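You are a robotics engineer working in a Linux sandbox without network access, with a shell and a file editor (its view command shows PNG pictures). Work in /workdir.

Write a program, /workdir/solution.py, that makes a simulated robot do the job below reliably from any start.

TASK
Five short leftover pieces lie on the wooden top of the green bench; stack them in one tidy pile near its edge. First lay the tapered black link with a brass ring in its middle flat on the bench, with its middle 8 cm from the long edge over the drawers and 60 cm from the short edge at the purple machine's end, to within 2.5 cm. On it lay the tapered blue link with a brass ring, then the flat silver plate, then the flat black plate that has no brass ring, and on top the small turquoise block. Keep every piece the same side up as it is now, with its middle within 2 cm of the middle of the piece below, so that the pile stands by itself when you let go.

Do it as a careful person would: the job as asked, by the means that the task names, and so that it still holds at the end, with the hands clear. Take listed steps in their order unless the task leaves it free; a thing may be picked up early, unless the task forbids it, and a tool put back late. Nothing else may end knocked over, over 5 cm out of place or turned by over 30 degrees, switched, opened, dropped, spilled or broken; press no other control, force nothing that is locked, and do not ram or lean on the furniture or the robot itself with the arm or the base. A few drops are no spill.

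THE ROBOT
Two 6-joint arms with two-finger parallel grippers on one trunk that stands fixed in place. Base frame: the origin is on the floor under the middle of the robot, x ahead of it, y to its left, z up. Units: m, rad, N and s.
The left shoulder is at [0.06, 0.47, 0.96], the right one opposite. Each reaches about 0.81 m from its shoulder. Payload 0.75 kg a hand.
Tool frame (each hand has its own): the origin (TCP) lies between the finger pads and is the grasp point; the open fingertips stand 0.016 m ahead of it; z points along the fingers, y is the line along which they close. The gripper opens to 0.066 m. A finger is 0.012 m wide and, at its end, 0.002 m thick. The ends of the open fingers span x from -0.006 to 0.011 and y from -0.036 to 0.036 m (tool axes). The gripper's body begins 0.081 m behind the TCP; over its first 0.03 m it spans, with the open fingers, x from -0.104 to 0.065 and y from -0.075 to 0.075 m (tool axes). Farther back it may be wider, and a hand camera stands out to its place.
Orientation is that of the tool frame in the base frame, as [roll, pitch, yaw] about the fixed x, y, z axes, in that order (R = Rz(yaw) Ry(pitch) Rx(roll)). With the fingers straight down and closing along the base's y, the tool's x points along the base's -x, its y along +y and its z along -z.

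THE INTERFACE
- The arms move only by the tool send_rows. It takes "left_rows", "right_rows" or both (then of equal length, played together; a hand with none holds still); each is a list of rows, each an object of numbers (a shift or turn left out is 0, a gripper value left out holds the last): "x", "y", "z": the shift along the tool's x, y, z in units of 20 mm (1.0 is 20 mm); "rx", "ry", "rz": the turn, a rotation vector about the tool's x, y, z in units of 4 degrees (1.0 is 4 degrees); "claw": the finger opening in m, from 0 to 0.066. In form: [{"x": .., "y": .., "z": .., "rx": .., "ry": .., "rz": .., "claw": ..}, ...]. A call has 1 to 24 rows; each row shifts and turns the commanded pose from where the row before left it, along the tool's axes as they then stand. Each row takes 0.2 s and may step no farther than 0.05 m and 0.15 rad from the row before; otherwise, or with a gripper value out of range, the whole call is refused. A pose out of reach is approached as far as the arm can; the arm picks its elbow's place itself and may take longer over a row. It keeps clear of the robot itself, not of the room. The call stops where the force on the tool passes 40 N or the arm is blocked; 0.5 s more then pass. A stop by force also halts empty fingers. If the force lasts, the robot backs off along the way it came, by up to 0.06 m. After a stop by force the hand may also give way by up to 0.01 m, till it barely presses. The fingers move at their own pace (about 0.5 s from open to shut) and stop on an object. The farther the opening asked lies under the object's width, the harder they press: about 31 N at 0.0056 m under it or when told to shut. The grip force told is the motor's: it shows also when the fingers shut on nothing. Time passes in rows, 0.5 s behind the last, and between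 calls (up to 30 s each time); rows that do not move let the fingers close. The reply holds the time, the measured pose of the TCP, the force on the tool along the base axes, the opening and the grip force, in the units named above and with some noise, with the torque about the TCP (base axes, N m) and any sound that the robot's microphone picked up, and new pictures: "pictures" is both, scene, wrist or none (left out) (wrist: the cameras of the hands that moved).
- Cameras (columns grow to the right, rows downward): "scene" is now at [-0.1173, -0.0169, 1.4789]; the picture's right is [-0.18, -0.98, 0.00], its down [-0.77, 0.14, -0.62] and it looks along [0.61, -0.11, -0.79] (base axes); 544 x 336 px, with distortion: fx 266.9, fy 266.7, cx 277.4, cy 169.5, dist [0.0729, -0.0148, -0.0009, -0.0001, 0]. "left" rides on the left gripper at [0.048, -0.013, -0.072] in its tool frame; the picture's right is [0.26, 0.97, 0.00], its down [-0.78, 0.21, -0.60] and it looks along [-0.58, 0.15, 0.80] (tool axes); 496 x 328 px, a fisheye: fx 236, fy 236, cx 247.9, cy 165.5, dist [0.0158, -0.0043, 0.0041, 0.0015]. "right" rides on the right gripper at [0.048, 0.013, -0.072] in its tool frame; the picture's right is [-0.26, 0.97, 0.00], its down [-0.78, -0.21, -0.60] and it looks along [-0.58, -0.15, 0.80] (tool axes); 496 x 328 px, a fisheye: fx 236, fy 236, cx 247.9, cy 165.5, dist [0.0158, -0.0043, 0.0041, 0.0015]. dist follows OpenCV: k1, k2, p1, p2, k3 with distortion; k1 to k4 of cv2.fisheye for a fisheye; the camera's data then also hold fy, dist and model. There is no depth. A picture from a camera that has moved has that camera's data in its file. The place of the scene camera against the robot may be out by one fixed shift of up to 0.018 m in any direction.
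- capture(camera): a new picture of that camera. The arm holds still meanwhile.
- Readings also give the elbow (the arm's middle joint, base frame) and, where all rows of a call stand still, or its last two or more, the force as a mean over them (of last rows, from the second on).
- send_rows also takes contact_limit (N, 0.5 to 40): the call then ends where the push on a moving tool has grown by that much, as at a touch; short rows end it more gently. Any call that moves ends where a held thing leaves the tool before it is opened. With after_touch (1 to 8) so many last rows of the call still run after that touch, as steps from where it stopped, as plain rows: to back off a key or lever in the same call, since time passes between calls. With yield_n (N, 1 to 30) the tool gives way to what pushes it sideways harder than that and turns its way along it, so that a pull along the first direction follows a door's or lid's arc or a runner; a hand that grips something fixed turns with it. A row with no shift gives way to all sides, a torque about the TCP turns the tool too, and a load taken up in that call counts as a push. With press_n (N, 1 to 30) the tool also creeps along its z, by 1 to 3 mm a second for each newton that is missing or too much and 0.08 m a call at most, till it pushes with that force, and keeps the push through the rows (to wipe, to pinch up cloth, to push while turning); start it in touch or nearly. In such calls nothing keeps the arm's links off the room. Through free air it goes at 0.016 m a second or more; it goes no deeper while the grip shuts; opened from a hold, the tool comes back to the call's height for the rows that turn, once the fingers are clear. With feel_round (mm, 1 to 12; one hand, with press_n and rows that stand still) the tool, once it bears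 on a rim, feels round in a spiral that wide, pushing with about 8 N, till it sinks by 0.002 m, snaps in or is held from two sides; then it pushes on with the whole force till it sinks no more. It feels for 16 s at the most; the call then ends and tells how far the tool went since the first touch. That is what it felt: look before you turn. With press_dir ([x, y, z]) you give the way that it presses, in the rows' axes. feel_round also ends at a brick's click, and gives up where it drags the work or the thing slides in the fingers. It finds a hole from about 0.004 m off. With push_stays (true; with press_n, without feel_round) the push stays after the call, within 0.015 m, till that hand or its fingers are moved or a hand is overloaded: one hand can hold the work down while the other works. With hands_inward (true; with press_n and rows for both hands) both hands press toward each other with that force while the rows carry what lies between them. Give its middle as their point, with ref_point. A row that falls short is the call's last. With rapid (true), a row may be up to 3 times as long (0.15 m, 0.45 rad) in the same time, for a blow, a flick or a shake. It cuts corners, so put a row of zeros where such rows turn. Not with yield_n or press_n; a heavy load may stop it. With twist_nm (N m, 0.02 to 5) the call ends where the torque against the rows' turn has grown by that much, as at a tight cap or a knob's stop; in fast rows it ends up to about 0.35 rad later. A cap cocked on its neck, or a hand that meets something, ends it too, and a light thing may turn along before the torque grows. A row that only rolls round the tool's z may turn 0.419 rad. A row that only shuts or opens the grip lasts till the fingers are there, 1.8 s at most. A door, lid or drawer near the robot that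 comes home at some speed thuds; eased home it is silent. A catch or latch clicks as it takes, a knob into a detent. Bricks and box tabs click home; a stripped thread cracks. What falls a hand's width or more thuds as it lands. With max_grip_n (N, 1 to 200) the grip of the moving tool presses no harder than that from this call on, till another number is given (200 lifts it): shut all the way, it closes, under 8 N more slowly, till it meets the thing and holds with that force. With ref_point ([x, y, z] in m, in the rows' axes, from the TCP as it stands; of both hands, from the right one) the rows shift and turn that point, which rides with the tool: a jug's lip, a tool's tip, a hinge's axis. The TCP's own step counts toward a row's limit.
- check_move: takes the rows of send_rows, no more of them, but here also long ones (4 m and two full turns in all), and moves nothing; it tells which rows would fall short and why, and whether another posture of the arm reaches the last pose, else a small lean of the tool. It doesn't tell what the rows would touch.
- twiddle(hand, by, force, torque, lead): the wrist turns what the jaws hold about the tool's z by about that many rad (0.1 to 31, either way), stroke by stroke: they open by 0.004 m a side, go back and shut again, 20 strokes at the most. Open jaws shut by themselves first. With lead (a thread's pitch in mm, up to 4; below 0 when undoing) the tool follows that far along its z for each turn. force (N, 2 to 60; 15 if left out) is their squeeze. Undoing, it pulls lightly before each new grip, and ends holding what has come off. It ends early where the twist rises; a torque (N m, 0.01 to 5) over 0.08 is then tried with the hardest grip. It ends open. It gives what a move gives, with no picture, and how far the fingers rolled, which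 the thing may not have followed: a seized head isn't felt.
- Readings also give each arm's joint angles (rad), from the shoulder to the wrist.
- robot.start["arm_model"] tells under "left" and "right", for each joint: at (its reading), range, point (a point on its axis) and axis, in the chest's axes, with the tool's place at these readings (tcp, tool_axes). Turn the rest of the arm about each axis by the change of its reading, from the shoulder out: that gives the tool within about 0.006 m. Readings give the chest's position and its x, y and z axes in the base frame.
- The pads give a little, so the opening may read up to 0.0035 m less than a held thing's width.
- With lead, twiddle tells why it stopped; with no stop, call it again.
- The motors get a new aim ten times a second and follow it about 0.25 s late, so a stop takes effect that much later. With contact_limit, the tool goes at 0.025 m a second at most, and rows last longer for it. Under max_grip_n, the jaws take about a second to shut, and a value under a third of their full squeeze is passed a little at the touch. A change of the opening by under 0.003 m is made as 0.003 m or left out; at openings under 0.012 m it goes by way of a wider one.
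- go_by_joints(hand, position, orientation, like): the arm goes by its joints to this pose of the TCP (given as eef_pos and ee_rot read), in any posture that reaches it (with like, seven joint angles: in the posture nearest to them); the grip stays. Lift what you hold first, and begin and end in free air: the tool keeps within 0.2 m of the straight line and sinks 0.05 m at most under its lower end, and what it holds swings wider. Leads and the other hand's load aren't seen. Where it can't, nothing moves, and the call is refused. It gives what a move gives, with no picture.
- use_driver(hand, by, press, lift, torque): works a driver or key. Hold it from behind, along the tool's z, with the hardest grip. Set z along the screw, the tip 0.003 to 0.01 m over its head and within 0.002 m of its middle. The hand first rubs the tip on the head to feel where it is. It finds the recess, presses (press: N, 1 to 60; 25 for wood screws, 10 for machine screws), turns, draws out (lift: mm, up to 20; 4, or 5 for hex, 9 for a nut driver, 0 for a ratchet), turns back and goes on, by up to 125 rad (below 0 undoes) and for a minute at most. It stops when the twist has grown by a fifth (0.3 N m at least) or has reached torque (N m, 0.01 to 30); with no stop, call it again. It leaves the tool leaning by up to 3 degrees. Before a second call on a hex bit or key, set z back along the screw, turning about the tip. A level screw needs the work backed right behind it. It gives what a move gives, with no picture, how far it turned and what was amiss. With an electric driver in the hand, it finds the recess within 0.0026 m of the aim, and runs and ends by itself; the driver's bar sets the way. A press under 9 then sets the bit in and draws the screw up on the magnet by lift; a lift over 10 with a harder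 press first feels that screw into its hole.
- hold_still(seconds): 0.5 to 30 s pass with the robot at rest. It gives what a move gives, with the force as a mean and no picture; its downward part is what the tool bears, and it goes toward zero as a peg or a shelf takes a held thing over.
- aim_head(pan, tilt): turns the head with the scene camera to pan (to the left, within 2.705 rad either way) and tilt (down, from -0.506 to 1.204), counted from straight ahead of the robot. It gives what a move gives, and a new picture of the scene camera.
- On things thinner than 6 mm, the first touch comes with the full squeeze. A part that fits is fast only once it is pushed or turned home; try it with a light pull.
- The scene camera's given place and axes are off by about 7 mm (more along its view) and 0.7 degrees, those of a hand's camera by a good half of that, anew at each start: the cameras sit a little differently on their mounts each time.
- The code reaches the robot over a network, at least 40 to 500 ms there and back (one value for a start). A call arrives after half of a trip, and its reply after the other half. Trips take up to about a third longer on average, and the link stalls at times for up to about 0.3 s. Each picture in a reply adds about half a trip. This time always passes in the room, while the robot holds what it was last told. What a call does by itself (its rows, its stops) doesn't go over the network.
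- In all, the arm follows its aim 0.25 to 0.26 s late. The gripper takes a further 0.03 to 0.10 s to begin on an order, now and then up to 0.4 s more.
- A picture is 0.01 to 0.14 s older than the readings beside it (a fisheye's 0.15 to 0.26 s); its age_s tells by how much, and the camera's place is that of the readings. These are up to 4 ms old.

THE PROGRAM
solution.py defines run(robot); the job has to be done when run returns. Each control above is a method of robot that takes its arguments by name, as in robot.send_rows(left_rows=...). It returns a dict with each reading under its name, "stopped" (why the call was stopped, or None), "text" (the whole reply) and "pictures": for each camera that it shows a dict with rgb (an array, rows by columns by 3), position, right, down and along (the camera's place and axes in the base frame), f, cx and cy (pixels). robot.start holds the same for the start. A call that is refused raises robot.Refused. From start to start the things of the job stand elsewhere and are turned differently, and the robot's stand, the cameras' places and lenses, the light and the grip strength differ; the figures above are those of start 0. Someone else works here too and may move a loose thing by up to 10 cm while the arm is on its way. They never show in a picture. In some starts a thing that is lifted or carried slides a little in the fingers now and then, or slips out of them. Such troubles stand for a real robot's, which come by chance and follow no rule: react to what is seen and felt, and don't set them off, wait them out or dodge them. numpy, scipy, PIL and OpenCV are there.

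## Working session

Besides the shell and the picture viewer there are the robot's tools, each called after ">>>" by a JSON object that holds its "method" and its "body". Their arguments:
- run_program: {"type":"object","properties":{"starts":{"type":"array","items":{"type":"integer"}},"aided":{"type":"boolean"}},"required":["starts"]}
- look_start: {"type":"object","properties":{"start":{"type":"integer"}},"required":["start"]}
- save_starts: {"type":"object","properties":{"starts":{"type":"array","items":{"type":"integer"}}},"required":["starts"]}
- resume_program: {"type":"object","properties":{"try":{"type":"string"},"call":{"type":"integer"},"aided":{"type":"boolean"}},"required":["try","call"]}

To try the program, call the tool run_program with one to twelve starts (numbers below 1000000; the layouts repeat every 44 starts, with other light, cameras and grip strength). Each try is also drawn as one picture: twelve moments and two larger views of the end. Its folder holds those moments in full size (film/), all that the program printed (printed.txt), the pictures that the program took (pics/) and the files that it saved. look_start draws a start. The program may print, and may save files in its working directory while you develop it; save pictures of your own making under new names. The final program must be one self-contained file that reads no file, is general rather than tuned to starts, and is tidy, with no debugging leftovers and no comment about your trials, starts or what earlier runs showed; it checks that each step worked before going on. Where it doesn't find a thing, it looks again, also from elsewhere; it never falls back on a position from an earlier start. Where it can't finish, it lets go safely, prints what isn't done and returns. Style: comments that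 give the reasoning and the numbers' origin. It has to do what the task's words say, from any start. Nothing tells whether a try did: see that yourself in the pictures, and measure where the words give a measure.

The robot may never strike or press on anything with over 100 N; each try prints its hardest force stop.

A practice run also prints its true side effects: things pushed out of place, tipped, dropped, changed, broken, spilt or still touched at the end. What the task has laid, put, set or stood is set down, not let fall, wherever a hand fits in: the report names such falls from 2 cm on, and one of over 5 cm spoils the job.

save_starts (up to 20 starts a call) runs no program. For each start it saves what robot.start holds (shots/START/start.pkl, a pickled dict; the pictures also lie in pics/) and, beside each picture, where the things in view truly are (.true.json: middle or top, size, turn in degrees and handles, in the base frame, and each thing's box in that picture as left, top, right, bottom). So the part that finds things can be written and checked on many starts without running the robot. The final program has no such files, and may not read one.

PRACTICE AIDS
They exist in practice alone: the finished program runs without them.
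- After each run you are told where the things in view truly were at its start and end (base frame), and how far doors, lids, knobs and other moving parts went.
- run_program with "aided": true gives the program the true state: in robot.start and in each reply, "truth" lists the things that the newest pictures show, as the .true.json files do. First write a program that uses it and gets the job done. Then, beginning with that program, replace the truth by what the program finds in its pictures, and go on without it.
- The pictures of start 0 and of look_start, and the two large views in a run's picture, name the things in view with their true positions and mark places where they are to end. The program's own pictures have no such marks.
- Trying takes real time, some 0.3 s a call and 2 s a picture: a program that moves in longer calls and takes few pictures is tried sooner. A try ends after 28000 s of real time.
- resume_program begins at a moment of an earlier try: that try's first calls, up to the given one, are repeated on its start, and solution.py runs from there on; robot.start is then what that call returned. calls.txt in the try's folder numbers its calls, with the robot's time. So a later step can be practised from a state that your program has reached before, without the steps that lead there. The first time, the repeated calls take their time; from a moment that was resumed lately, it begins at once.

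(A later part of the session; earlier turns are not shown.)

>>> {"method": "run_program", "body": {"starts": [88,89,91,96,97,99,100,101,102,104,106,107], "aided": true}}

```text
start 88: the program ran to its end; ended at 589 s after 295 calls; force stops 0; side effects: none; picture: runs/016_start88/film.png
truly, at the start (base frame, m): rocker link middle [0.523, -0.029, 0.908], turned 90.0 degrees; wheel bench middle [0.694, 0.2, 0.45], turned -90.0 degrees; rocker link middle [0.531, 0.23, 0.908], turned 90.0 degrees; brake adapter middle [0.428, -0.197, 0.905], turned 90.0 degrees; brake adapter middle [0.499, 0.4, 0.905], turned -180.0 degrees; hose block middle [0.553, 0.083, 0.91], turned 90.0 degrees; spoke threader crank middle [0.6, -0.553, 0.944], turned to 0.0 degrees (shut 0.0, open 360.0); thread rolling die middle [0.615, -0.454, 0.962], turned to 0.0 degrees (shut 0.0, open 360.0); spoke clamp jaw middle [0.572, -0.38, 0.965], slid to 0.0 (shut 0.0, open 0.034); spoke clamp lever middle [0.64, -0.38, 1.002], turned to 0.0 degrees (shut 0.0, open 60.0)
truly, at the end (base frame, m): rocker link middle [0.435, -0.002, 0.908], turned 90.0 degrees; wheel bench middle [0.694, 0.2, 0.45], turned -90.0 degrees; rocker link middle [0.435, -0.005, 0.924], turned 91.0 degrees; brake adapter middle [0.437, -0.004, 0.937], turned 91.0 degrees; brake adapter middle [0.438, -0.006, 0.947], turned -89.0 degrees; hose block middle [0.439, -0.007, 0.962], turned 91.0 degrees; red spoke key middle [0.45, 0.7, 0.904], turned -70.0 degrees; spoke tension meter middle [0.45, 0.597, 0.91], turned -90.0 degrees; rim feeler middle [0.638, 0.78, 1.09], slid to 0.0 (shut 0.0, open 0.02); spoke threader crank middle [0.6, -0.553, 0.944], turned to 0.0 degrees (shut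 0.0, open 360.0)
truly, parts that move: spoke threader crank turns from 0 (shut) to 360 (open) degrees: 0 at the start, 0 to 0 on the way, 0 at the end; thread rolling die turns from 0 (shut) to 360 (open) degrees: 0 at the start, 0 to 0 on the way, 0 at the end; spoke clamp jaw slides from 0 (shut) to 34 (open) mm: 0 at the start, 0 to 0 on the way, 0 at the end; spoke clamp lever turns from 0 (shut) to 60 (open) degrees: 0 at the start, 0 to 0 on the way, 0 at the end; rim feeler slides from 0 (shut) to 20 (open) mm: 0 at the start, 0 to 0 on the way, 0 at the end; rotor feeler slides from 0 (shut) to 20 (open) mm: 0 at the start, 0 to 0 on the way, 0 at the end; rotor on the gauge turns from 0 (shut) to 360 (open) degrees: 0 at the start, 0 to 0 on the way, 0 at the end; wheel bench upper right drawer slides from 0 (shut) to 380 (open) mm: 0 at the start, 0 to 0 on the way, 0 at the end
Setback: stopped in row 6 (right hand): the held thing left the tool; the commanded pose is now the measured one
Setback: the black link isn't where it was
Setback: stopped in row 18 (left hand): the held thing left the tool; the commanded pose is now the measured one
The pile stands.

start 89: the program ran to its end; ended at 435 s after 229 calls; force stops 1, the hardest at 40 N; side effects: none; picture: runs/016_start89/film.png
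truly, at the start (base frame, m): rocker link middle [0.313, -0.097, 0.908], turned 90.0 degrees; wheel bench middle [0.644, 0.2, 0.45], turned -90.0 degrees; rocker link middle [0.34, 0.185, 0.908], turned 90.0 degrees; brake adapter middle [0.483, -0.25, 0.905], turned 90.0 degrees; brake adapter middle [0.56, 0.288, 0.905], turned -180.0 degrees; hose block middle [0.605, 0.116, 0.91], turned 90.0 degrees; spoke clamp jaw middle [0.522, -0.38, 0.965], slid to 0.0 (shut 0.0, open 0.034); spoke clamp lever middle [0.59, -0.38, 1.002], turned to 0.0 degrees (shut 0.0, open 60.0)
truly, at the end (base frame, m): rocker link middle [0.385, 0.003, 0.908], turned 87.0 degrees; wheel bench middle [0.644, 0.2, 0.45], turned -90.0 degrees; rocker link middle [0.388, 0.001, 0.924], turned 88.0 degrees; brake adapter middle [0.389, 0.0, 0.937], turned 87.0 degrees; brake adapter middle [0.391, -0.001, 0.947], turned 88.0 degrees; hose block middle [0.391, 0.001, 0.962], turned 86.0 degrees; red spoke key middle [0.4, 0.7, 0.904], turned -70.0 degrees; rim feeler middle [0.588, 0.78, 1.09], slid to 0.0 (shut 0.0, open 0.02); spoke tension meter middle [0.46, 0.5, 0.91], turned -90.0 degrees; spoke threader crank middle [0.55, -0.553, 0.944], turned to 0.0 degrees (shut 0.0, open 360.0); thread rolling die middle [0.565, -0.454, 0.962], turned to 0.0 degrees (shut 0.0, open 360.0)
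truly, parts that move: spoke clamp jaw slides from 0 (shut) to 34 (open) mm: 0 at the start, 0 to 0 on the way, 0 at the end; spoke clamp lever turns from 0 (shut) to 60 (open) degrees: 0 at the start, 0 to 0 on the way, 0 at the end; spoke threader crank turns from 0 (shut) to 360 (open) degrees: 0 at the start, 0 to 0 on the way, 0 at the end; thread rolling die turns from 0 (shut) to 360 (open) degrees: 0 at the start, 0 to 0 on the way, 0 at the end; rim feeler slides from 0 (shut) to 20 (open) mm: 0 at the start, 0 to 0 on the way, 0 at the end; wheel bench upper right drawer slides from 0 (shut) to 380 (open) mm: 0 at the start, 0 to 0 on the way, 0 at the end; rotor feeler slides from 0 (shut) to 20 (open) mm: 0 at the start, 0 to 0 on the way, 0 at the end; wheel bench lower right drawer slides from 0 (shut) to 380 (open) mm: 0 at the start, 0 to 0 on the way, 0 at the end
The pile stands.

start 91: the program ran to its end; ended at 409 s after 197 calls; force stops 0; side effects: none; picture: runs/016_start91/film.png
truly, at the start (base frame, m): rocker link middle [0.376, 0.011, 0.908], turned 90.0 degrees; wheel bench middle [0.594, 0.25, 0.45], turned -90.0 degrees; rocker link middle [0.412, 0.194, 0.908], turned 90.0 degrees; brake adapter middle [0.279, -0.225, 0.905], turned 90.0 degrees; brake adapter middle [0.378, 0.374, 0.905], turned -180.0 degrees; hose block middle [0.521, 0.062, 0.91], turned 90.0 degrees; spoke clamp jaw middle [0.472, -0.33, 0.965], slid to 0.0 (shut 0.0, open 0.034); gauge needle middle [0.672, 0.145, 1.07], turned to 135.0 degrees (shut 0.0, open 270.0); spoke clamp lever middle [0.54, -0.33, 1.002], turned to 0.0 degrees (shut 0.0, open 60.0); rotor feeler middle [0.664, 0.125, 0.995], slid to 0.0 (shut 0.0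, open 0.02); wheel bench upper right drawer middle [0.491, -0.114, 0.714], slid to 0.0 (shut 0.0, open 0.38); rag middle [0.68, -0.147, 0.903], its own corners [[0.749, -0.217, 0.906], [0.751, -0.079, 0.905], [0.612, -0.076, 0.903], [0.61, -0.215, 0.904]], 100% lying open
truly, at the end (base frame, m): rocker link middle [0.331, 0.048, 0.908], turned 90.0 degrees; wheel bench middle [0.594, 0.25, 0.45], turned -90.0 degrees; rocker link middle [0.332, 0.047, 0.924], turned 90.0 degrees; brake adapter middle [0.332, 0.05, 0.937], turned 90.0 degrees; brake adapter middle [0.333, 0.049, 0.947], turned -90.0 degrees; hose block middle [0.334, 0.049, 0.962], turned 90.0 degrees; red spoke key middle [0.35, 0.75, 0.904], turned -70.0 degrees; spoke tension meter middle [0.35, 0.594, 0.91], turned -90.0 degrees; rim feeler middle [0.538, 0.83, 1.09], slid to 0.0 (shut 0.0, open 0.02); spoke threader crank middle [0.5, -0.503, 0.944], turned to 0.0 degrees (shut 0.0, open 360.0)
truly, parts that move: spoke clamp jaw slides from 0 (shut) to 34 (open) mm: 0 at the start, 0 to 0 on the way, 0 at the end; gauge needle turns from 0 (shut) to 270 (open) degrees: 135 at the start, 135 to 135 on the way, 135 at the end; spoke clamp lever turns from 0 (shut) to 60 (open) degrees: 0 at the start, 0 to 0 on the way, 0 at the end; rotor feeler slides from 0 (shut) to 20 (open) mm: 0 at the start, 0 to 0 on the way, 0 at the end; wheel bench upper right drawer slides from 0 (shut) to 380 (open) mm: 0 at the start, 0 to 0 on the way, 0 at the end; thread rolling die turns from 0 (shut) to 360 (open) degrees: 0 at the start, 0 to 0 on the way, 0 at the end; spoke threader crank turns from 0 (shut) to 360 (open) degrees: 0 at the start, 0 to 0 on the way, 0 at the end; rim feeler slides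 from 0 (shut) to 20 (open) mm: 0 at the start, 0 to 0 on the way, 0 at the end
The pile stands.

start 96: the program ran to its end; ended at 363 s after 197 calls; force stops 0; side effects: none; picture: runs/016_start96/film.png
truly, at the start (base frame, m): rocker link middle [0.397, 0.031, 0.908], turned 90.0 degrees; wheel bench middle [0.644, 0.25, 0.45], turned -90.0 degrees; rocker link middle [0.489, 0.081, 0.908], turned 90.0 degrees; brake adapter middle [0.462, -0.144, 0.905], turned 90.0 degrees; brake adapter middle [0.352, 0.315, 0.905], turned -180.0 degrees; hose block middle [0.595, 0.188, 0.91], turned 90.0 degrees; spoke clamp jaw middle [0.522, -0.33, 0.965], slid to 0.0 (shut 0.0, open 0.034); spoke clamp lever middle [0.59, -0.33, 1.002], turned to 0.0 degrees (shut 0.0, open 60.0); gauge needle middle [0.722, 0.145, 1.07], turned to 135.0 degrees (shut 0.0, open 270.0); rotor feeler middle [0.714, 0.125, 0.995], slid to 0.0 (shut 0.0, open 0.02); spoke tension meter middle [0.456, 0.55, 0.91], turned -90.0 degrees; thread rolling die middle [0.564, -0.404, 0.962], turned to 0.0 degrees (shut 0.0, open 360.0)
truly, at the end (base frame, m): rocker link middle [0.381, 0.047, 0.908], turned 90.0 degrees; wheel bench middle [0.644, 0.25, 0.45], turned -90.0 degrees; rocker link middle [0.382, 0.044, 0.924], turned 90.0 degrees; brake adapter middle [0.383, 0.043, 0.937], turned 89.0 degrees; brake adapter middle [0.383, 0.04, 0.947], turned -92.0 degrees; hose block middle [0.385, 0.038, 0.962], turned 89.0 degrees; red spoke key middle [0.4, 0.75, 0.904], turned -70.0 degrees; spoke tension meter middle [0.456, 0.55, 0.91], turned -90.0 degrees; rim feeler middle [0.588, 0.83, 1.09], slid to 0.0 (shut 0.0, open 0.02); spoke threader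 crank middle [0.55, -0.503, 0.944], turned to 0.0 degrees (shut 0.0, open 360.0)
truly, parts that move: spoke clamp jaw slides from 0 (shut) to 34 (open) mm: 0 at the start, 0 to 0 on the way, 0 at the end; spoke clamp lever turns from 0 (shut) to 60 (open) degrees: 0 at the start, 0 to 0 on the way, 0 at the end; gauge needle turns from 0 (shut) to 270 (open) degrees: 135 at the start, 135 to 135 on the way, 135 at the end; rotor feeler slides from 0 (shut) to 20 (open) mm: 0 at the start, 0 to 0 on the way, 0 at the end; thread rolling die turns from 0 (shut) to 360 (open) degrees: 0 at the start, 0 to 0 on the way, 0 at the end; spoke threader crank turns from 0 (shut) to 360 (open) degrees: 0 at the start, 0 to 0 on the way, 0 at the end; rim feeler slides from 0 (shut) to 20 (open) mm: 0 at the start, 0 to 0 on the way, 0 at the end; rotor on the gauge turns from 0 (shut) to 360 (open) degrees: 0 at the start, 0 to 0 on the way, 0 at the end
The pile stands.

start 97: the program ran to its end; ended at 579 s after 258 calls; force stops 0; side effects: none; picture: runs/016_start97/film.png
truly, at the start (base frame, m): rocker link middle [0.357, -0.068, 0.908], turned 90.0 degrees; wheel bench middle [0.594, 0.15, 0.45], turned -90.0 degrees; rocker link middle [0.472, 0.155, 0.908], turned 90.0 degrees; brake adapter middle [0.434, -0.275, 0.905], turned 90.0 degrees; brake adapter middle [0.474, 0.067, 0.905], turned -180.0 degrees; hose block middle [0.574, -0.112, 0.91], turned 90.0 degrees; spoke clamp jaw middle [0.472, -0.43, 0.965], slid to 0.0 (shut 0.0, open 0.034); spoke clamp lever middle [0.54, -0.43, 1.002], turned to 0.0 degrees (shut 0.0, open 60.0); gauge needle middle [0.672, 0.045, 1.07], turned to 135.0 degrees (shut 0.0, open 270.0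); rotor feeler middle [0.664, 0.025, 0.995], slid to 0.0 (shut 0.0, open 0.02); spoke tension meter middle [0.402, 0.45, 0.91], turned -90.0 degrees; thread rolling die middle [0.514, -0.504, 0.962], turned to 0.0 degrees (shut 0.0, open 360.0); rag middle [0.68, -0.247, 0.903], its own corners [[0.749, -0.317, 0.906], [0.751, -0.179, 0.905], [0.612, -0.176, 0.903], [0.61, -0.315, 0.904]], 100% lying open; wheel bench upper right drawer middle [0.491, -0.214, 0.714], slid to 0.0 (shut 0.0, open 0.38)
truly, at the end (base frame, m): rocker link middle [0.332, -0.049, 0.908], turned 90.0 degrees; wheel bench middle [0.594, 0.15, 0.45], turned -90.0 degrees; rocker link middle [0.333, -0.052, 0.924], turned 91.0 degrees; brake adapter middle [0.334, -0.05, 0.937], turned 91.0 degrees; brake adapter middle [0.335, -0.052, 0.947], turned 91.0 degrees; hose block middle [0.338, -0.056, 0.962], turned 90.0 degrees; red spoke key middle [0.35, 0.65, 0.904], turned -70.0 degrees; spoke threader crank middle [0.5, -0.603, 0.944], turned to 0.0 degrees (shut 0.0, open 360.0); spoke tension meter middle [0.402, 0.45, 0.91], turned -90.0 degrees; thread rolling die middle [0.514, -0.504, 0.962], turned to 0.0 degrees (shut 0.0, open 360.0); spoke clamp jaw middle [0.472, -0.43, 0.965], slid to 0.0 (shut 0.0, open 0.034); spoke clamp lever middle [0.54, -0.43, 1.002], turned to 0.0 degrees (shut 0.0, open 60.0)
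truly, parts that move: spoke clamp jaw slides from 0 (shut) to 34 (open) mm: 0 at the start, 0 to 0 on the way, 0 at the end; spoke clamp lever turns from 0 (shut) to 60 (open) degrees: 0 at the start, 0 to 0 on the way, 0 at the end; gauge needle turns from 0 (shut) to 270 (open) degrees: 135 at the start, 135 to 135 on the way, 135 at the end; rotor feeler slides from 0 (shut) to 20 (open) mm: 0 at the start, 0 to 0 on the way, 0 at the end; thread rolling die turns from 0 (shut) to 360 (open) degrees: 0 at the start, 0 to 0 on the way, 0 at the end; wheel bench upper right drawer slides from 0 (shut) to 380 (open) mm: 0 at the start, 0 to 0 on the way, 0 at the end; spoke threader crank turns from 0 (shut) to 360 (open) degrees: 0 at the start, 0 to 0 on the way, 0 at the end; rim feeler slides from 0 (shut) to 20 (open) mm: 0 at the start, 0 to 0 on the way, 0 at the end
Setback: the black link isn't where it was
Setback: the black link isn't where it was
The pile stands.

start 99: the program ran to its end; ended at 415 s after 215 calls; force stops 0; side effects: none; picture: runs/016_start99/film.png
truly, at the start (base frame, m): rocker link middle [0.3, -0.141, 0.908], turned 90.0 degrees; wheel bench middle [0.594, 0.15, 0.45], turned -90.0 degrees; rocker link middle [0.335, 0.143, 0.908], turned 90.0 degrees; brake adapter middle [0.369, -0.178, 0.905], turned 90.0 degrees; brake adapter middle [0.455, 0.106, 0.905], turned -180.0 degrees; hose block middle [0.546, -0.085, 0.91], turned 90.0 degrees; spoke clamp jaw middle [0.472, -0.43, 0.965], slid to 0.0 (shut 0.0, open 0.034); spoke clamp lever middle [0.54, -0.43, 1.002], turned to 0.0 degrees (shut 0.0, open 60.0); thread rolling die middle [0.514, -0.504, 0.962], turned to 0.0 degrees (shut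 0.0, open 360.0); rag middle [0.68, -0.247, 0.903], its own corners [[0.749, -0.317, 0.906], [0.751, -0.179, 0.905], [0.612, -0.176, 0.903], [0.61, -0.315, 0.904]], 100% lying open; wheel bench upper right drawer middle [0.491, -0.214, 0.714], slid to 0.0 (shut 0.0, open 0.38); rotor feeler middle [0.664, 0.025, 0.995], slid to 0.0 (shut 0.0, open 0.02); gauge needle middle [0.672, 0.045, 1.07], turned to 135.0 degrees (shut 0.0, open 270.0); spoke tension meter middle [0.403, 0.45, 0.91], turned -90.0 degrees; rotor on the gauge middle [0.747, -0.033, 1.05], turned to 0.0 degrees (shut 0.0, open 360.0); spoke threader crank middle [0.5, -0.603, 0.944], turned to 0.0 degrees (shut 0.0, open 360.0)
truly, at the end (base frame, m): rocker link middle [0.331, -0.049, 0.908], turned 89.0 degrees; wheel bench middle [0.594, 0.15, 0.45], turned -90.0 degrees; rocker link middle [0.332, -0.051, 0.924], turned 90.0 degrees; brake adapter middle [0.333, -0.049, 0.937], turned 90.0 degrees; brake adapter middle [0.334, -0.05, 0.947], turned 90.0 degrees; hose block middle [0.337, -0.053, 0.962], turned 90.0 degrees; red spoke key middle [0.35, 0.65, 0.904], turned -70.0 degrees; rim feeler middle [0.538, 0.73, 1.09], slid to 0.0 (shut 0.0, open 0.02); spoke threader crank middle [0.5, -0.603, 0.944], turned to 0.0 degrees (shut 0.0, open 360.0); spoke tension meter middle [0.403, 0.45, 0.91], turned -90.0 degrees; thread rolling die middle [0.514, -0.504, 0.962], turned to 0.0 degrees (shut 0.0, open 360.0); spoke clamp jaw middle [0.472, -0.43, 0.965], slid to 0.0 (shut 0.0, open 0.034); spoke clamp lever middle [0.54, -0.43, 1.002], turned to 0.0 degrees (shut 0.0, open 60.0)
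truly, parts that move: spoke clamp jaw slides from 0 (shut) to 34 (open) mm: 0 at the start, 0 to 0 on the way, 0 at the end; spoke clamp lever turns from 0 (shut) to 60 (open) degrees: 0 at the start, 0 to 0 on the way, 0 at the end; thread rolling die turns from 0 (shut) to 360 (open) degrees: 0 at the start, 0 to 0 on the way, 0 at the end; wheel bench upper right drawer slides from 0 (shut) to 380 (open) mm: 0 at the start, 0 to 0 on the way, 0 at the end; rotor feeler slides from 0 (shut) to 20 (open) mm: 0 at the start, 0 to 0 on the way, 0 at the end; gauge needle turns from 0 (shut) to 270 (open) degrees: 135 at the start, 135 to 135 on the way, 135 at the end; rotor on the gauge turns from 0 (shut) to 360 (open) degrees: 0 at the start, 0 to 0 on the way, 0 at the end; spoke threader crank turns from 0 (shut) to 360 (open) degrees: 0 at the start, 0 to 0 on the way, 0 at the end
Setback: the turquoise block is out of this grip's reach
The pile stands.

start 100: the program ran to its end; ended at 465 s after 204 calls; force stops 0; side effects: none; picture: runs/016_start100/film.png
truly, at the start (base frame, m): rocker link middle [0.499, 0.153, 0.908], turned 90.0 degrees; wheel bench middle [0.694, 0.25, 0.45], turned -90.0 degrees; rocker link middle [0.429, 0.225, 0.908], turned 90.0 degrees; brake adapter middle [0.48, -0.106, 0.905], turned 90.0 degrees; brake adapter middle [0.554, 0.342, 0.905], turned -180.0 degrees; hose block middle [0.496, 0.264, 0.91], turned 90.0 degrees; spoke tension meter middle [0.45, 0.633, 0.91], turned -90.0 degrees
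truly, at the end (base frame, m): rocker link middle [0.433, 0.049, 0.908], turned 90.0 degrees; wheel bench middle [0.694, 0.25, 0.45], turned -90.0 degrees; rocker link middle [0.434, 0.048, 0.924], turned 89.0 degrees; brake adapter middle [0.436, 0.049, 0.937], turned 89.0 degrees; brake adapter middle [0.436, 0.049, 0.947], turned 89.0 degrees; hose block middle [0.438, 0.05, 0.962], turned 88.0 degrees; spoke tension meter middle [0.45, 0.633, 0.91], turned -90.0 degrees; red spoke key middle [0.45, 0.75, 0.904], turned -70.0 degrees; rim feeler middle [0.638, 0.83, 1.09], slid to 0.0 (shut 0.0, open 0.02)
truly, parts that move: spoke threader crank turns from 0 (shut) to 360 (open) degrees: 0 at the start, 0 to 0 on the way, 0 at the end; rim feeler slides from 0 (shut) to 20 (open) mm: 0 at the start, 0 to 0 on the way, 0 at the end; rotor feeler slides from 0 (shut) to 20 (open) mm: 0 at the start, 0 to 0 on the way, 0 at the end; rotor on the gauge turns from 0 (shut) to 360 (open) degrees: 0 at the start, 0 to 0 on the way, 0 at the end; wheel bench upper right drawer slides from 0 (shut) to 380 (open) mm: 0 at the start, 0 to 0 on the way, 0 at the end; wheel bench lower right drawer slides from 0 (shut) to 380 (open) mm: 0 at the start, 0 to 0 on the way, 0 at the end; spoke clamp jaw slides from 0 (shut) to 34 (open) mm: 0 at the start, 0 to 0 on the way, 0 at the end; spoke clamp lever turns from 0 (shut) to 60 (open) degrees: 0 at the start, 0 to 0 on the way, 0 at the end
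The pile stands.

start 101: the program ran to its end; ended at 515 s after 229 calls; force stops 0; side effects: none; picture: runs/016_start101/film.png
truly, at the start (base frame, m): rocker link middle [0.451, -0.07, 0.908], turned 90.0 degrees; wheel bench middle [0.594, 0.15, 0.45], turned -90.0 degrees; rocker link middle [0.386, 0.129, 0.908], turned 90.0 degrees; brake adapter middle [0.364, -0.316, 0.905], turned 90.0 degrees; brake adapter middle [0.476, 0.235, 0.905], turned -180.0 degrees; hose block middle [0.528, -0.112, 0.91], turned 90.0 degrees; gauge needle middle [0.672, 0.045, 1.07], turned to 135.0 degrees (shut 0.0, open 270.0); rotor feeler middle [0.664, 0.025, 0.995], slid to 0.0 (shut 0.0, open 0.02); spoke clamp jaw middle [0.472, -0.43, 0.965], slid to 0.0 (shut 0.0, open 0.034); spoke tension meter middle [0.456, 0.45, 0.91], turned -90.0 degrees; spoke clamp lever middle [0.54, -0.43, 1.002], turned to 0.0 degrees (shut 0.0, open 60.0)
truly, at the end (base frame, m): rocker link middle [0.331, -0.048, 0.908], turned 89.0 degrees; wheel bench middle [0.594, 0.15, 0.45], turned -90.0 degrees; rocker link middle [0.329, -0.048, 0.924], turned 89.0 degrees; brake adapter middle [0.33, -0.047, 0.937], turned 90.0 degrees; brake adapter middle [0.33, -0.048, 0.947], turned -90.0 degrees; hose block middle [0.331, -0.047, 0.962], turned 91.0 degrees; red spoke key middle [0.35, 0.65, 0.904], turned -70.0 degrees; spoke threader crank middle [0.5, -0.603, 0.944], turned to 0.0 degrees (shut 0.0, open 360.0); thread rolling die middle [0.514, -0.504, 0.962], turned to 0.0 degrees (shut 0.0, open 360.0); spoke clamp jaw middle [0.472, -0.43, 0.965], slid to 0.0 (shut 0.0, open 0.034); spoke tension meter middle [0.456, 0.45, 0.91], turned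 -90.0 degrees; spoke clamp lever middle [0.54, -0.43, 1.002], turned to 0.0 degrees (shut 0.0, open 60.0)
truly, parts that move: gauge needle turns from 0 (shut) to 270 (open) degrees: 135 at the start, 135 to 135 on the way, 135 at the end; rotor feeler slides from 0 (shut) to 20 (open) mm: 0 at the start, 0 to 0 on the way, 0 at the end; spoke clamp jaw slides from 0 (shut) to 34 (open) mm: 0 at the start, 0 to 0 on the way, 0 at the end; spoke clamp lever turns from 0 (shut) to 60 (open) degrees: 0 at the start, 0 to 0 on the way, 0 at the end; spoke threader crank turns from 0 (shut) to 360 (open) degrees: 0 at the start, 0 to 0 on the way, 0 at the end; thread rolling die turns from 0 (shut) to 360 (open) degrees: 0 at the start, 0 to 0 on the way, 0 at the end; rim feeler slides from 0 (shut) to 20 (open) mm: 0 at the start, 0 to 0 on the way, 0 at the end; rotor on the gauge turns from 0 (shut) to 360 (open) degrees: 0 at the start, 0 to 0 on the way, 0 at the end
Setback: stopped in row 7 (right hand): the held thing left the tool; the commanded pose is now the measured one
The pile stands.

start 102: the program ran to its end; ended at 542 s after 274 calls; force stops 2, the hardest at 40 N; side effects: none; picture: runs/016_start102/film.png
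truly, at the start (base frame, m): rocker link middle [0.334, 0.036, 0.908], turned 90.0 degrees; wheel bench middle [0.644, 0.25, 0.45], turned -90.0 degrees; rocker link middle [0.347, 0.16, 0.908], turned 90.0 degrees; brake adapter middle [0.479, -0.307, 0.905], turned 90.0 degrees; brake adapter middle [0.49, 0.306, 0.905], turned -180.0 degrees; hose block middle [0.559, 0.181, 0.91], turned 90.0 degrees; spoke clamp jaw middle [0.522, -0.33, 0.965], slid to 0.0 (shut 0.0, open 0.034); spoke clamp lever middle [0.59, -0.33, 1.002], turned to 0.0 degrees (shut 0.0, open 60.0); gauge needle middle [0.722, 0.145, 1.07], turned to 135.0 degrees (shut 0.0, open 270.0); rotor feeler middle [0.714, 0.125, 0.995], slid to 0.0 (shut 0.0, open 0.02); spoke tension meter middle [0.462, 0.55, 0.91], turned -90.0 degrees
truly, at the end (base frame, m): rocker link middle [0.383, 0.047, 0.908], turned 90.0 degrees; wheel bench middle [0.644, 0.25, 0.45], turned -90.0 degrees; rocker link middle [0.383, 0.048, 0.924], turned 90.0 degrees; brake adapter middle [0.386, 0.047, 0.937], turned -91.0 degrees; brake adapter middle [0.386, 0.047, 0.947], turned 90.0 degrees; hose block middle [0.388, 0.047, 0.962], turned 90.0 degrees; red spoke key middle [0.4, 0.75, 0.904], turned -70.0 degrees; spoke tension meter middle [0.462, 0.55, 0.91], turned -90.0 degrees; rim feeler middle [0.588, 0.83, 1.09], slid to 0.0 (shut 0.0, open 0.02); spoke threader crank middle [0.55, -0.503, 0.944], turned to 0.0 degrees (shut 0.0, open 360.0)
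truly, parts that move: spoke clamp jaw slides from 0 (shut) to 34 (open) mm: 0 at the start, 0 to 0 on the way, 0 at the end; spoke clamp lever turns from 0 (shut) to 60 (open) degrees: 0 at the start, 0 to 0 on the way, 0 at the end; gauge needle turns from 0 (shut) to 270 (open) degrees: 135 at the start, 135 to 135 on the way, 135 at the end; rotor feeler slides from 0 (shut) to 20 (open) mm: 0 at the start, 0 to 0 on the way, 0 at the end; rim feeler slides from 0 (shut) to 20 (open) mm: 0 at the start, 0 to 0 on the way, 0 at the end; spoke threader crank turns from 0 (shut) to 360 (open) degrees: 0 at the start, 0 to 0 on the way, 0 at the end; wheel bench upper right drawer slides from 0 (shut) to 380 (open) mm: 0 at the start, 0 to 0 on the way, 0 at the end; wheel bench lower right drawer slides from 0 (shut) to 380 (open) mm: 0 at the start, 0 to 0 on the way, 0 at the end
Setback: the left hand is held up
The pile stands.

start 104: the program ran to its end; ended at 489 s after 255 calls; force stops 0; side effects: none; picture: runs/016_start104/film.png
truly, at the start (base frame, m): rocker link middle [0.481, -0.009, 0.908], turned 90.0 degrees; wheel bench middle [0.644, 0.2, 0.45], turned -90.0 degrees; rocker link middle [0.36, 0.15, 0.908], turned 90.0 degrees; brake adapter middle [0.415, -0.115, 0.905], turned 90.0 degrees; brake adapter middle [0.431, 0.302, 0.905], turned -180.0 degrees; hose block middle [0.584, 0.198, 0.91], turned 90.0 degrees; spoke threader crank middle [0.55, -0.553, 0.944], turned to 0.0 degrees (shut 0.0, open 360.0); spoke clamp jaw middle [0.522, -0.38, 0.965], slid to 0.0 (shut 0.0, open 0.034); spoke clamp lever middle [0.59, -0.38, 1.002], turned to 0.0 degrees (shut 0.0, open 60.0); gauge needle middle [0.722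, 0.095, 1.07], turned to 135.0 degrees (shut 0.0, open 270.0); rotor feeler middle [0.714, 0.075, 0.995], slid to 0.0 (shut 0.0, open 0.02); spoke tension meter middle [0.4, 0.581, 0.91], turned -90.0 degrees
truly, at the end (base frame, m): rocker link middle [0.384, 0.004, 0.908], turned 90.0 degrees; wheel bench middle [0.644, 0.2, 0.45], turned -90.0 degrees; rocker link middle [0.385, 0.0, 0.924], turned 90.0 degrees; brake adapter middle [0.387, 0.002, 0.937], turned 90.0 degrees; brake adapter middle [0.389, 0.001, 0.947], turned -89.0 degrees; hose block middle [0.392, 0.0, 0.962], turned 90.0 degrees; red spoke key middle [0.4, 0.7, 0.904], turned -70.0 degrees; spoke tension meter middle [0.4, 0.581, 0.91], turned -90.0 degrees; rim feeler middle [0.588, 0.78, 1.09], slid to 0.0 (shut 0.0, open 0.02); spoke threader crank middle [0.55, -0.553, 0.944], turned to 0.0 degrees (shut 0.0, open 360.0); thread rolling die middle [0.564, -0.454, 0.962], turned to 0.0 degrees (shut 0.0, open 360.0)
truly, parts that move: spoke threader crank turns from 0 (shut) to 360 (open) degrees: 0 at the start, 0 to 0 on the way, 0 at the end; spoke clamp jaw slides from 0 (shut) to 34 (open) mm: 0 at the start, 0 to 0 on the way, 0 at the end; spoke clamp lever turns from 0 (shut) to 60 (open) degrees: 0 at the start, 0 to 0 on the way, 0 at the end; gauge needle turns from 0 (shut) to 270 (open) degrees: 135 at the start, 135 to 135 on the way, 135 at the end; rotor feeler slides from 0 (shut) to 20 (open) mm: 0 at the start, 0 to 0 on the way, 0 at the end; rim feeler slides from 0 (shut) to 20 (open) mm: 0 at the start, 0 to 0 on the way, 0 at the end; thread rolling die turns from 0 (shut) to 360 (open) degrees: 0 at the start, 0 to 0 on the way, 0 at the end; rotor on the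 gauge turns from 0 (shut) to 360 (open) degrees: 0 at the start, 0 to 0 on the way, 0 at the end
Setback: the black link isn't where it was
Not in place: black link (upside down)

start 106: the program ran to its end; ended at 438 s after 246 calls; force stops 0; side effects: none; picture: runs/016_start106/film.png
truly, at the start (base frame, m): rocker link middle [0.435, -0.256, 0.908], turned 90.0 degrees; wheel bench middle [0.594, 0.05, 0.45], turned -90.0 degrees; rocker link middle [0.443, -0.015, 0.908], turned 90.0 degrees; brake adapter middle [0.313, -0.275, 0.905], turned 90.0 degrees; brake adapter middle [0.32, 0.145, 0.905], turned -180.0 degrees; hose block middle [0.502, -0.096, 0.91], turned 90.0 degrees; spoke clamp jaw middle [0.472, -0.53, 0.965], slid to 0.0 (shut 0.0, open 0.034); spoke clamp lever middle [0.54, -0.53, 1.002], turned to 0.0 degrees (shut 0.0, open 60.0); rotor feeler middle [0.664, -0.075, 0.995], slid to 0.0 (shut 0.0, open 0.02); gauge needle middle [0.672, -0.055, 1.07], turned to 135.0 degrees (shut 0.0, open 270.0); spoke tension meter middle [0.444, 0.35, 0.91], turned -90.0 degrees; rag middle [0.68, -0.347, 0.903], its own corners [[0.749, -0.417, 0.906], [0.751, -0.279, 0.905], [0.612, -0.276, 0.903], [0.61, -0.415, 0.904]], 100% lying open; wheel bench upper right drawer middle [0.491, -0.314, 0.714], slid to 0.0 (shut 0.0, open 0.38); rotor on the gauge middle [0.747, -0.133, 1.05], turned to 0.0 degrees (shut 0.0, open 360.0); thread rolling die middle [0.514, -0.604, 0.962], turned to 0.0 degrees (shut 0.0, open 360.0)
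truly, at the end (base frame, m): rocker link middle [0.331, -0.148, 0.908], turned 91.0 degrees; wheel bench middle [0.594, 0.05, 0.45], turned -90.0 degrees; rocker link middle [0.332, -0.145, 0.924], turned 91.0 degrees; brake adapter middle [0.334, -0.145, 0.937], turned 92.0 degrees; brake adapter middle [0.335, -0.142, 0.947], turned -88.0 degrees; hose block middle [0.335, -0.139, 0.962], turned 93.0 degrees; red spoke key middle [0.35, 0.55, 0.904], turned -70.0 degrees; rim feeler middle [0.538, 0.63, 1.09], slid to 0.0 (shut 0.0, open 0.02); spoke threader crank middle [0.5, -0.703, 0.944], turned to 0.0 degrees (shut 0.0, open 360.0); spoke clamp jaw middle [0.472, -0.53, 0.965], slid to 0.0 (shut 0.0, open 0.034); thread rolling die middle [0.514, -0.604, 0.962], turned to 0.0 degrees (shut 0.0, open 360.0); spoke clamp lever middle [0.54, -0.53, 1.002], turned to 0.0 degrees (shut 0.0, open 60.0)
truly, parts that move: spoke clamp jaw slides from 0 (shut) to 34 (open) mm: 0 at the start, 0 to 0 on the way, 0 at the end; spoke clamp lever turns from 0 (shut) to 60 (open) degrees: 0 at the start, 0 to 0 on the way, 0 at the end; rotor feeler slides from 0 (shut) to 20 (open) mm: 0 at the start, 0 to 0 on the way, 0 at the end; gauge needle turns from 0 (shut) to 270 (open) degrees: 135 at the start, 135 to 135 on the way, 135 at the end; wheel bench upper right drawer slides from 0 (shut) to 380 (open) mm: 0 at the start, 0 to 0 on the way, 0 at the end; rotor on the gauge turns from 0 (shut) to 360 (open) degrees: 0 at the start, 0 to 0 on the way, 0 at the end; thread rolling die turns from 0 (shut) to 360 (open) degrees: 0 at the start, 0 to 0 on the way, 0 at the end; rim feeler slides from 0 (shut) to 20 (open) mm: 0 at the start, 0 to 0 on the way, 0 at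 the end
Setback: the left hand is held up
The pile stands.

start 107: the program ran to its end; ended at 442 s after 211 calls; force stops 0; side effects: none; picture: runs/016_start107/film.png
truly, at the start (base frame, m): rocker link middle [0.486, 0.047, 0.908], turned 90.0 degrees; wheel bench middle [0.644, 0.3, 0.45], turned -90.0 degrees; rocker link middle [0.375, 0.236, 0.908], turned 90.0 degrees; brake adapter middle [0.334, -0.143, 0.905], turned 90.0 degrees; brake adapter middle [0.518, 0.258, 0.905], turned -180.0 degrees; hose block middle [0.658, 0.134, 0.91], turned 90.0 degrees; spoke clamp jaw middle [0.522, -0.28, 0.965], slid to 0.0 (shut 0.0, open 0.034); gauge needle middle [0.722, 0.195, 1.07], turned to 135.0 degrees (shut 0.0, open 270.0); rotor feeler middle [0.714, 0.175, 0.995], slid to 0.0 (shut 0.0, open 0.02); spoke clamp lever middle [0.59, -0.28, 1.002], turned to 0.0 degrees (shut 0.0, open 60.0); spoke tension meter middle [0.454, 0.6, 0.91], turned -90.0 degrees; wheel bench upper right drawer middle [0.541, -0.064, 0.714], slid to 0.0 (shut 0.0, open 0.38)
truly, at the end (base frame, m): rocker link middle [0.383, 0.098, 0.908], turned 90.0 degrees; wheel bench middle [0.644, 0.3, 0.45], turned -90.0 degrees; rocker link middle [0.383, 0.098, 0.924], turned 90.0 degrees; brake adapter middle [0.386, 0.1, 0.937], turned 89.0 degrees; brake adapter middle [0.386, 0.099, 0.947], turned -91.0 degrees; hose block middle [0.387, 0.1, 0.962], turned 90.0 degrees; red spoke key middle [0.4, 0.8, 0.904], turned -70.0 degrees; spoke tension meter middle [0.454, 0.6, 0.91], turned -90.0 degrees; rim feeler middle [0.588, 0.88, 1.09], slid to 0.0 (shut 0.0, open 0.02); spoke threader crank middle [0.55, -0.453, 0.944], turned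 to 0.0 degrees (shut 0.0, open 360.0)
truly, parts that move: spoke clamp jaw slides from 0 (shut) to 34 (open) mm: 0 at the start, 0 to 0 on the way, 0 at the end; gauge needle turns from 0 (shut) to 270 (open) degrees: 135 at the start, 135 to 135 on the way, 135 at the end; rotor feeler slides from 0 (shut) to 20 (open) mm: 0 at the start, 0 to 0 on the way, 0 at the end; spoke clamp lever turns from 0 (shut) to 60 (open) degrees: 0 at the start, 0 to 0 on the way, 0 at the end; wheel bench upper right drawer slides from 0 (shut) to 380 (open) mm: 0 at the start, 0 to 0 on the way, 0 at the end; rim feeler slides from 0 (shut) to 20 (open) mm: 0 at the start, 0 to 0 on the way, 0 at the end; spoke threader crank turns from 0 (shut) to 360 (open) degrees: 0 at the start, 0 to 0 on the way, 0 at the end; rotor on the gauge turns from 0 (shut) to 360 (open) degrees: 0 at the start, 0 to 0 on the way, 0 at the end
The pile stands.
```

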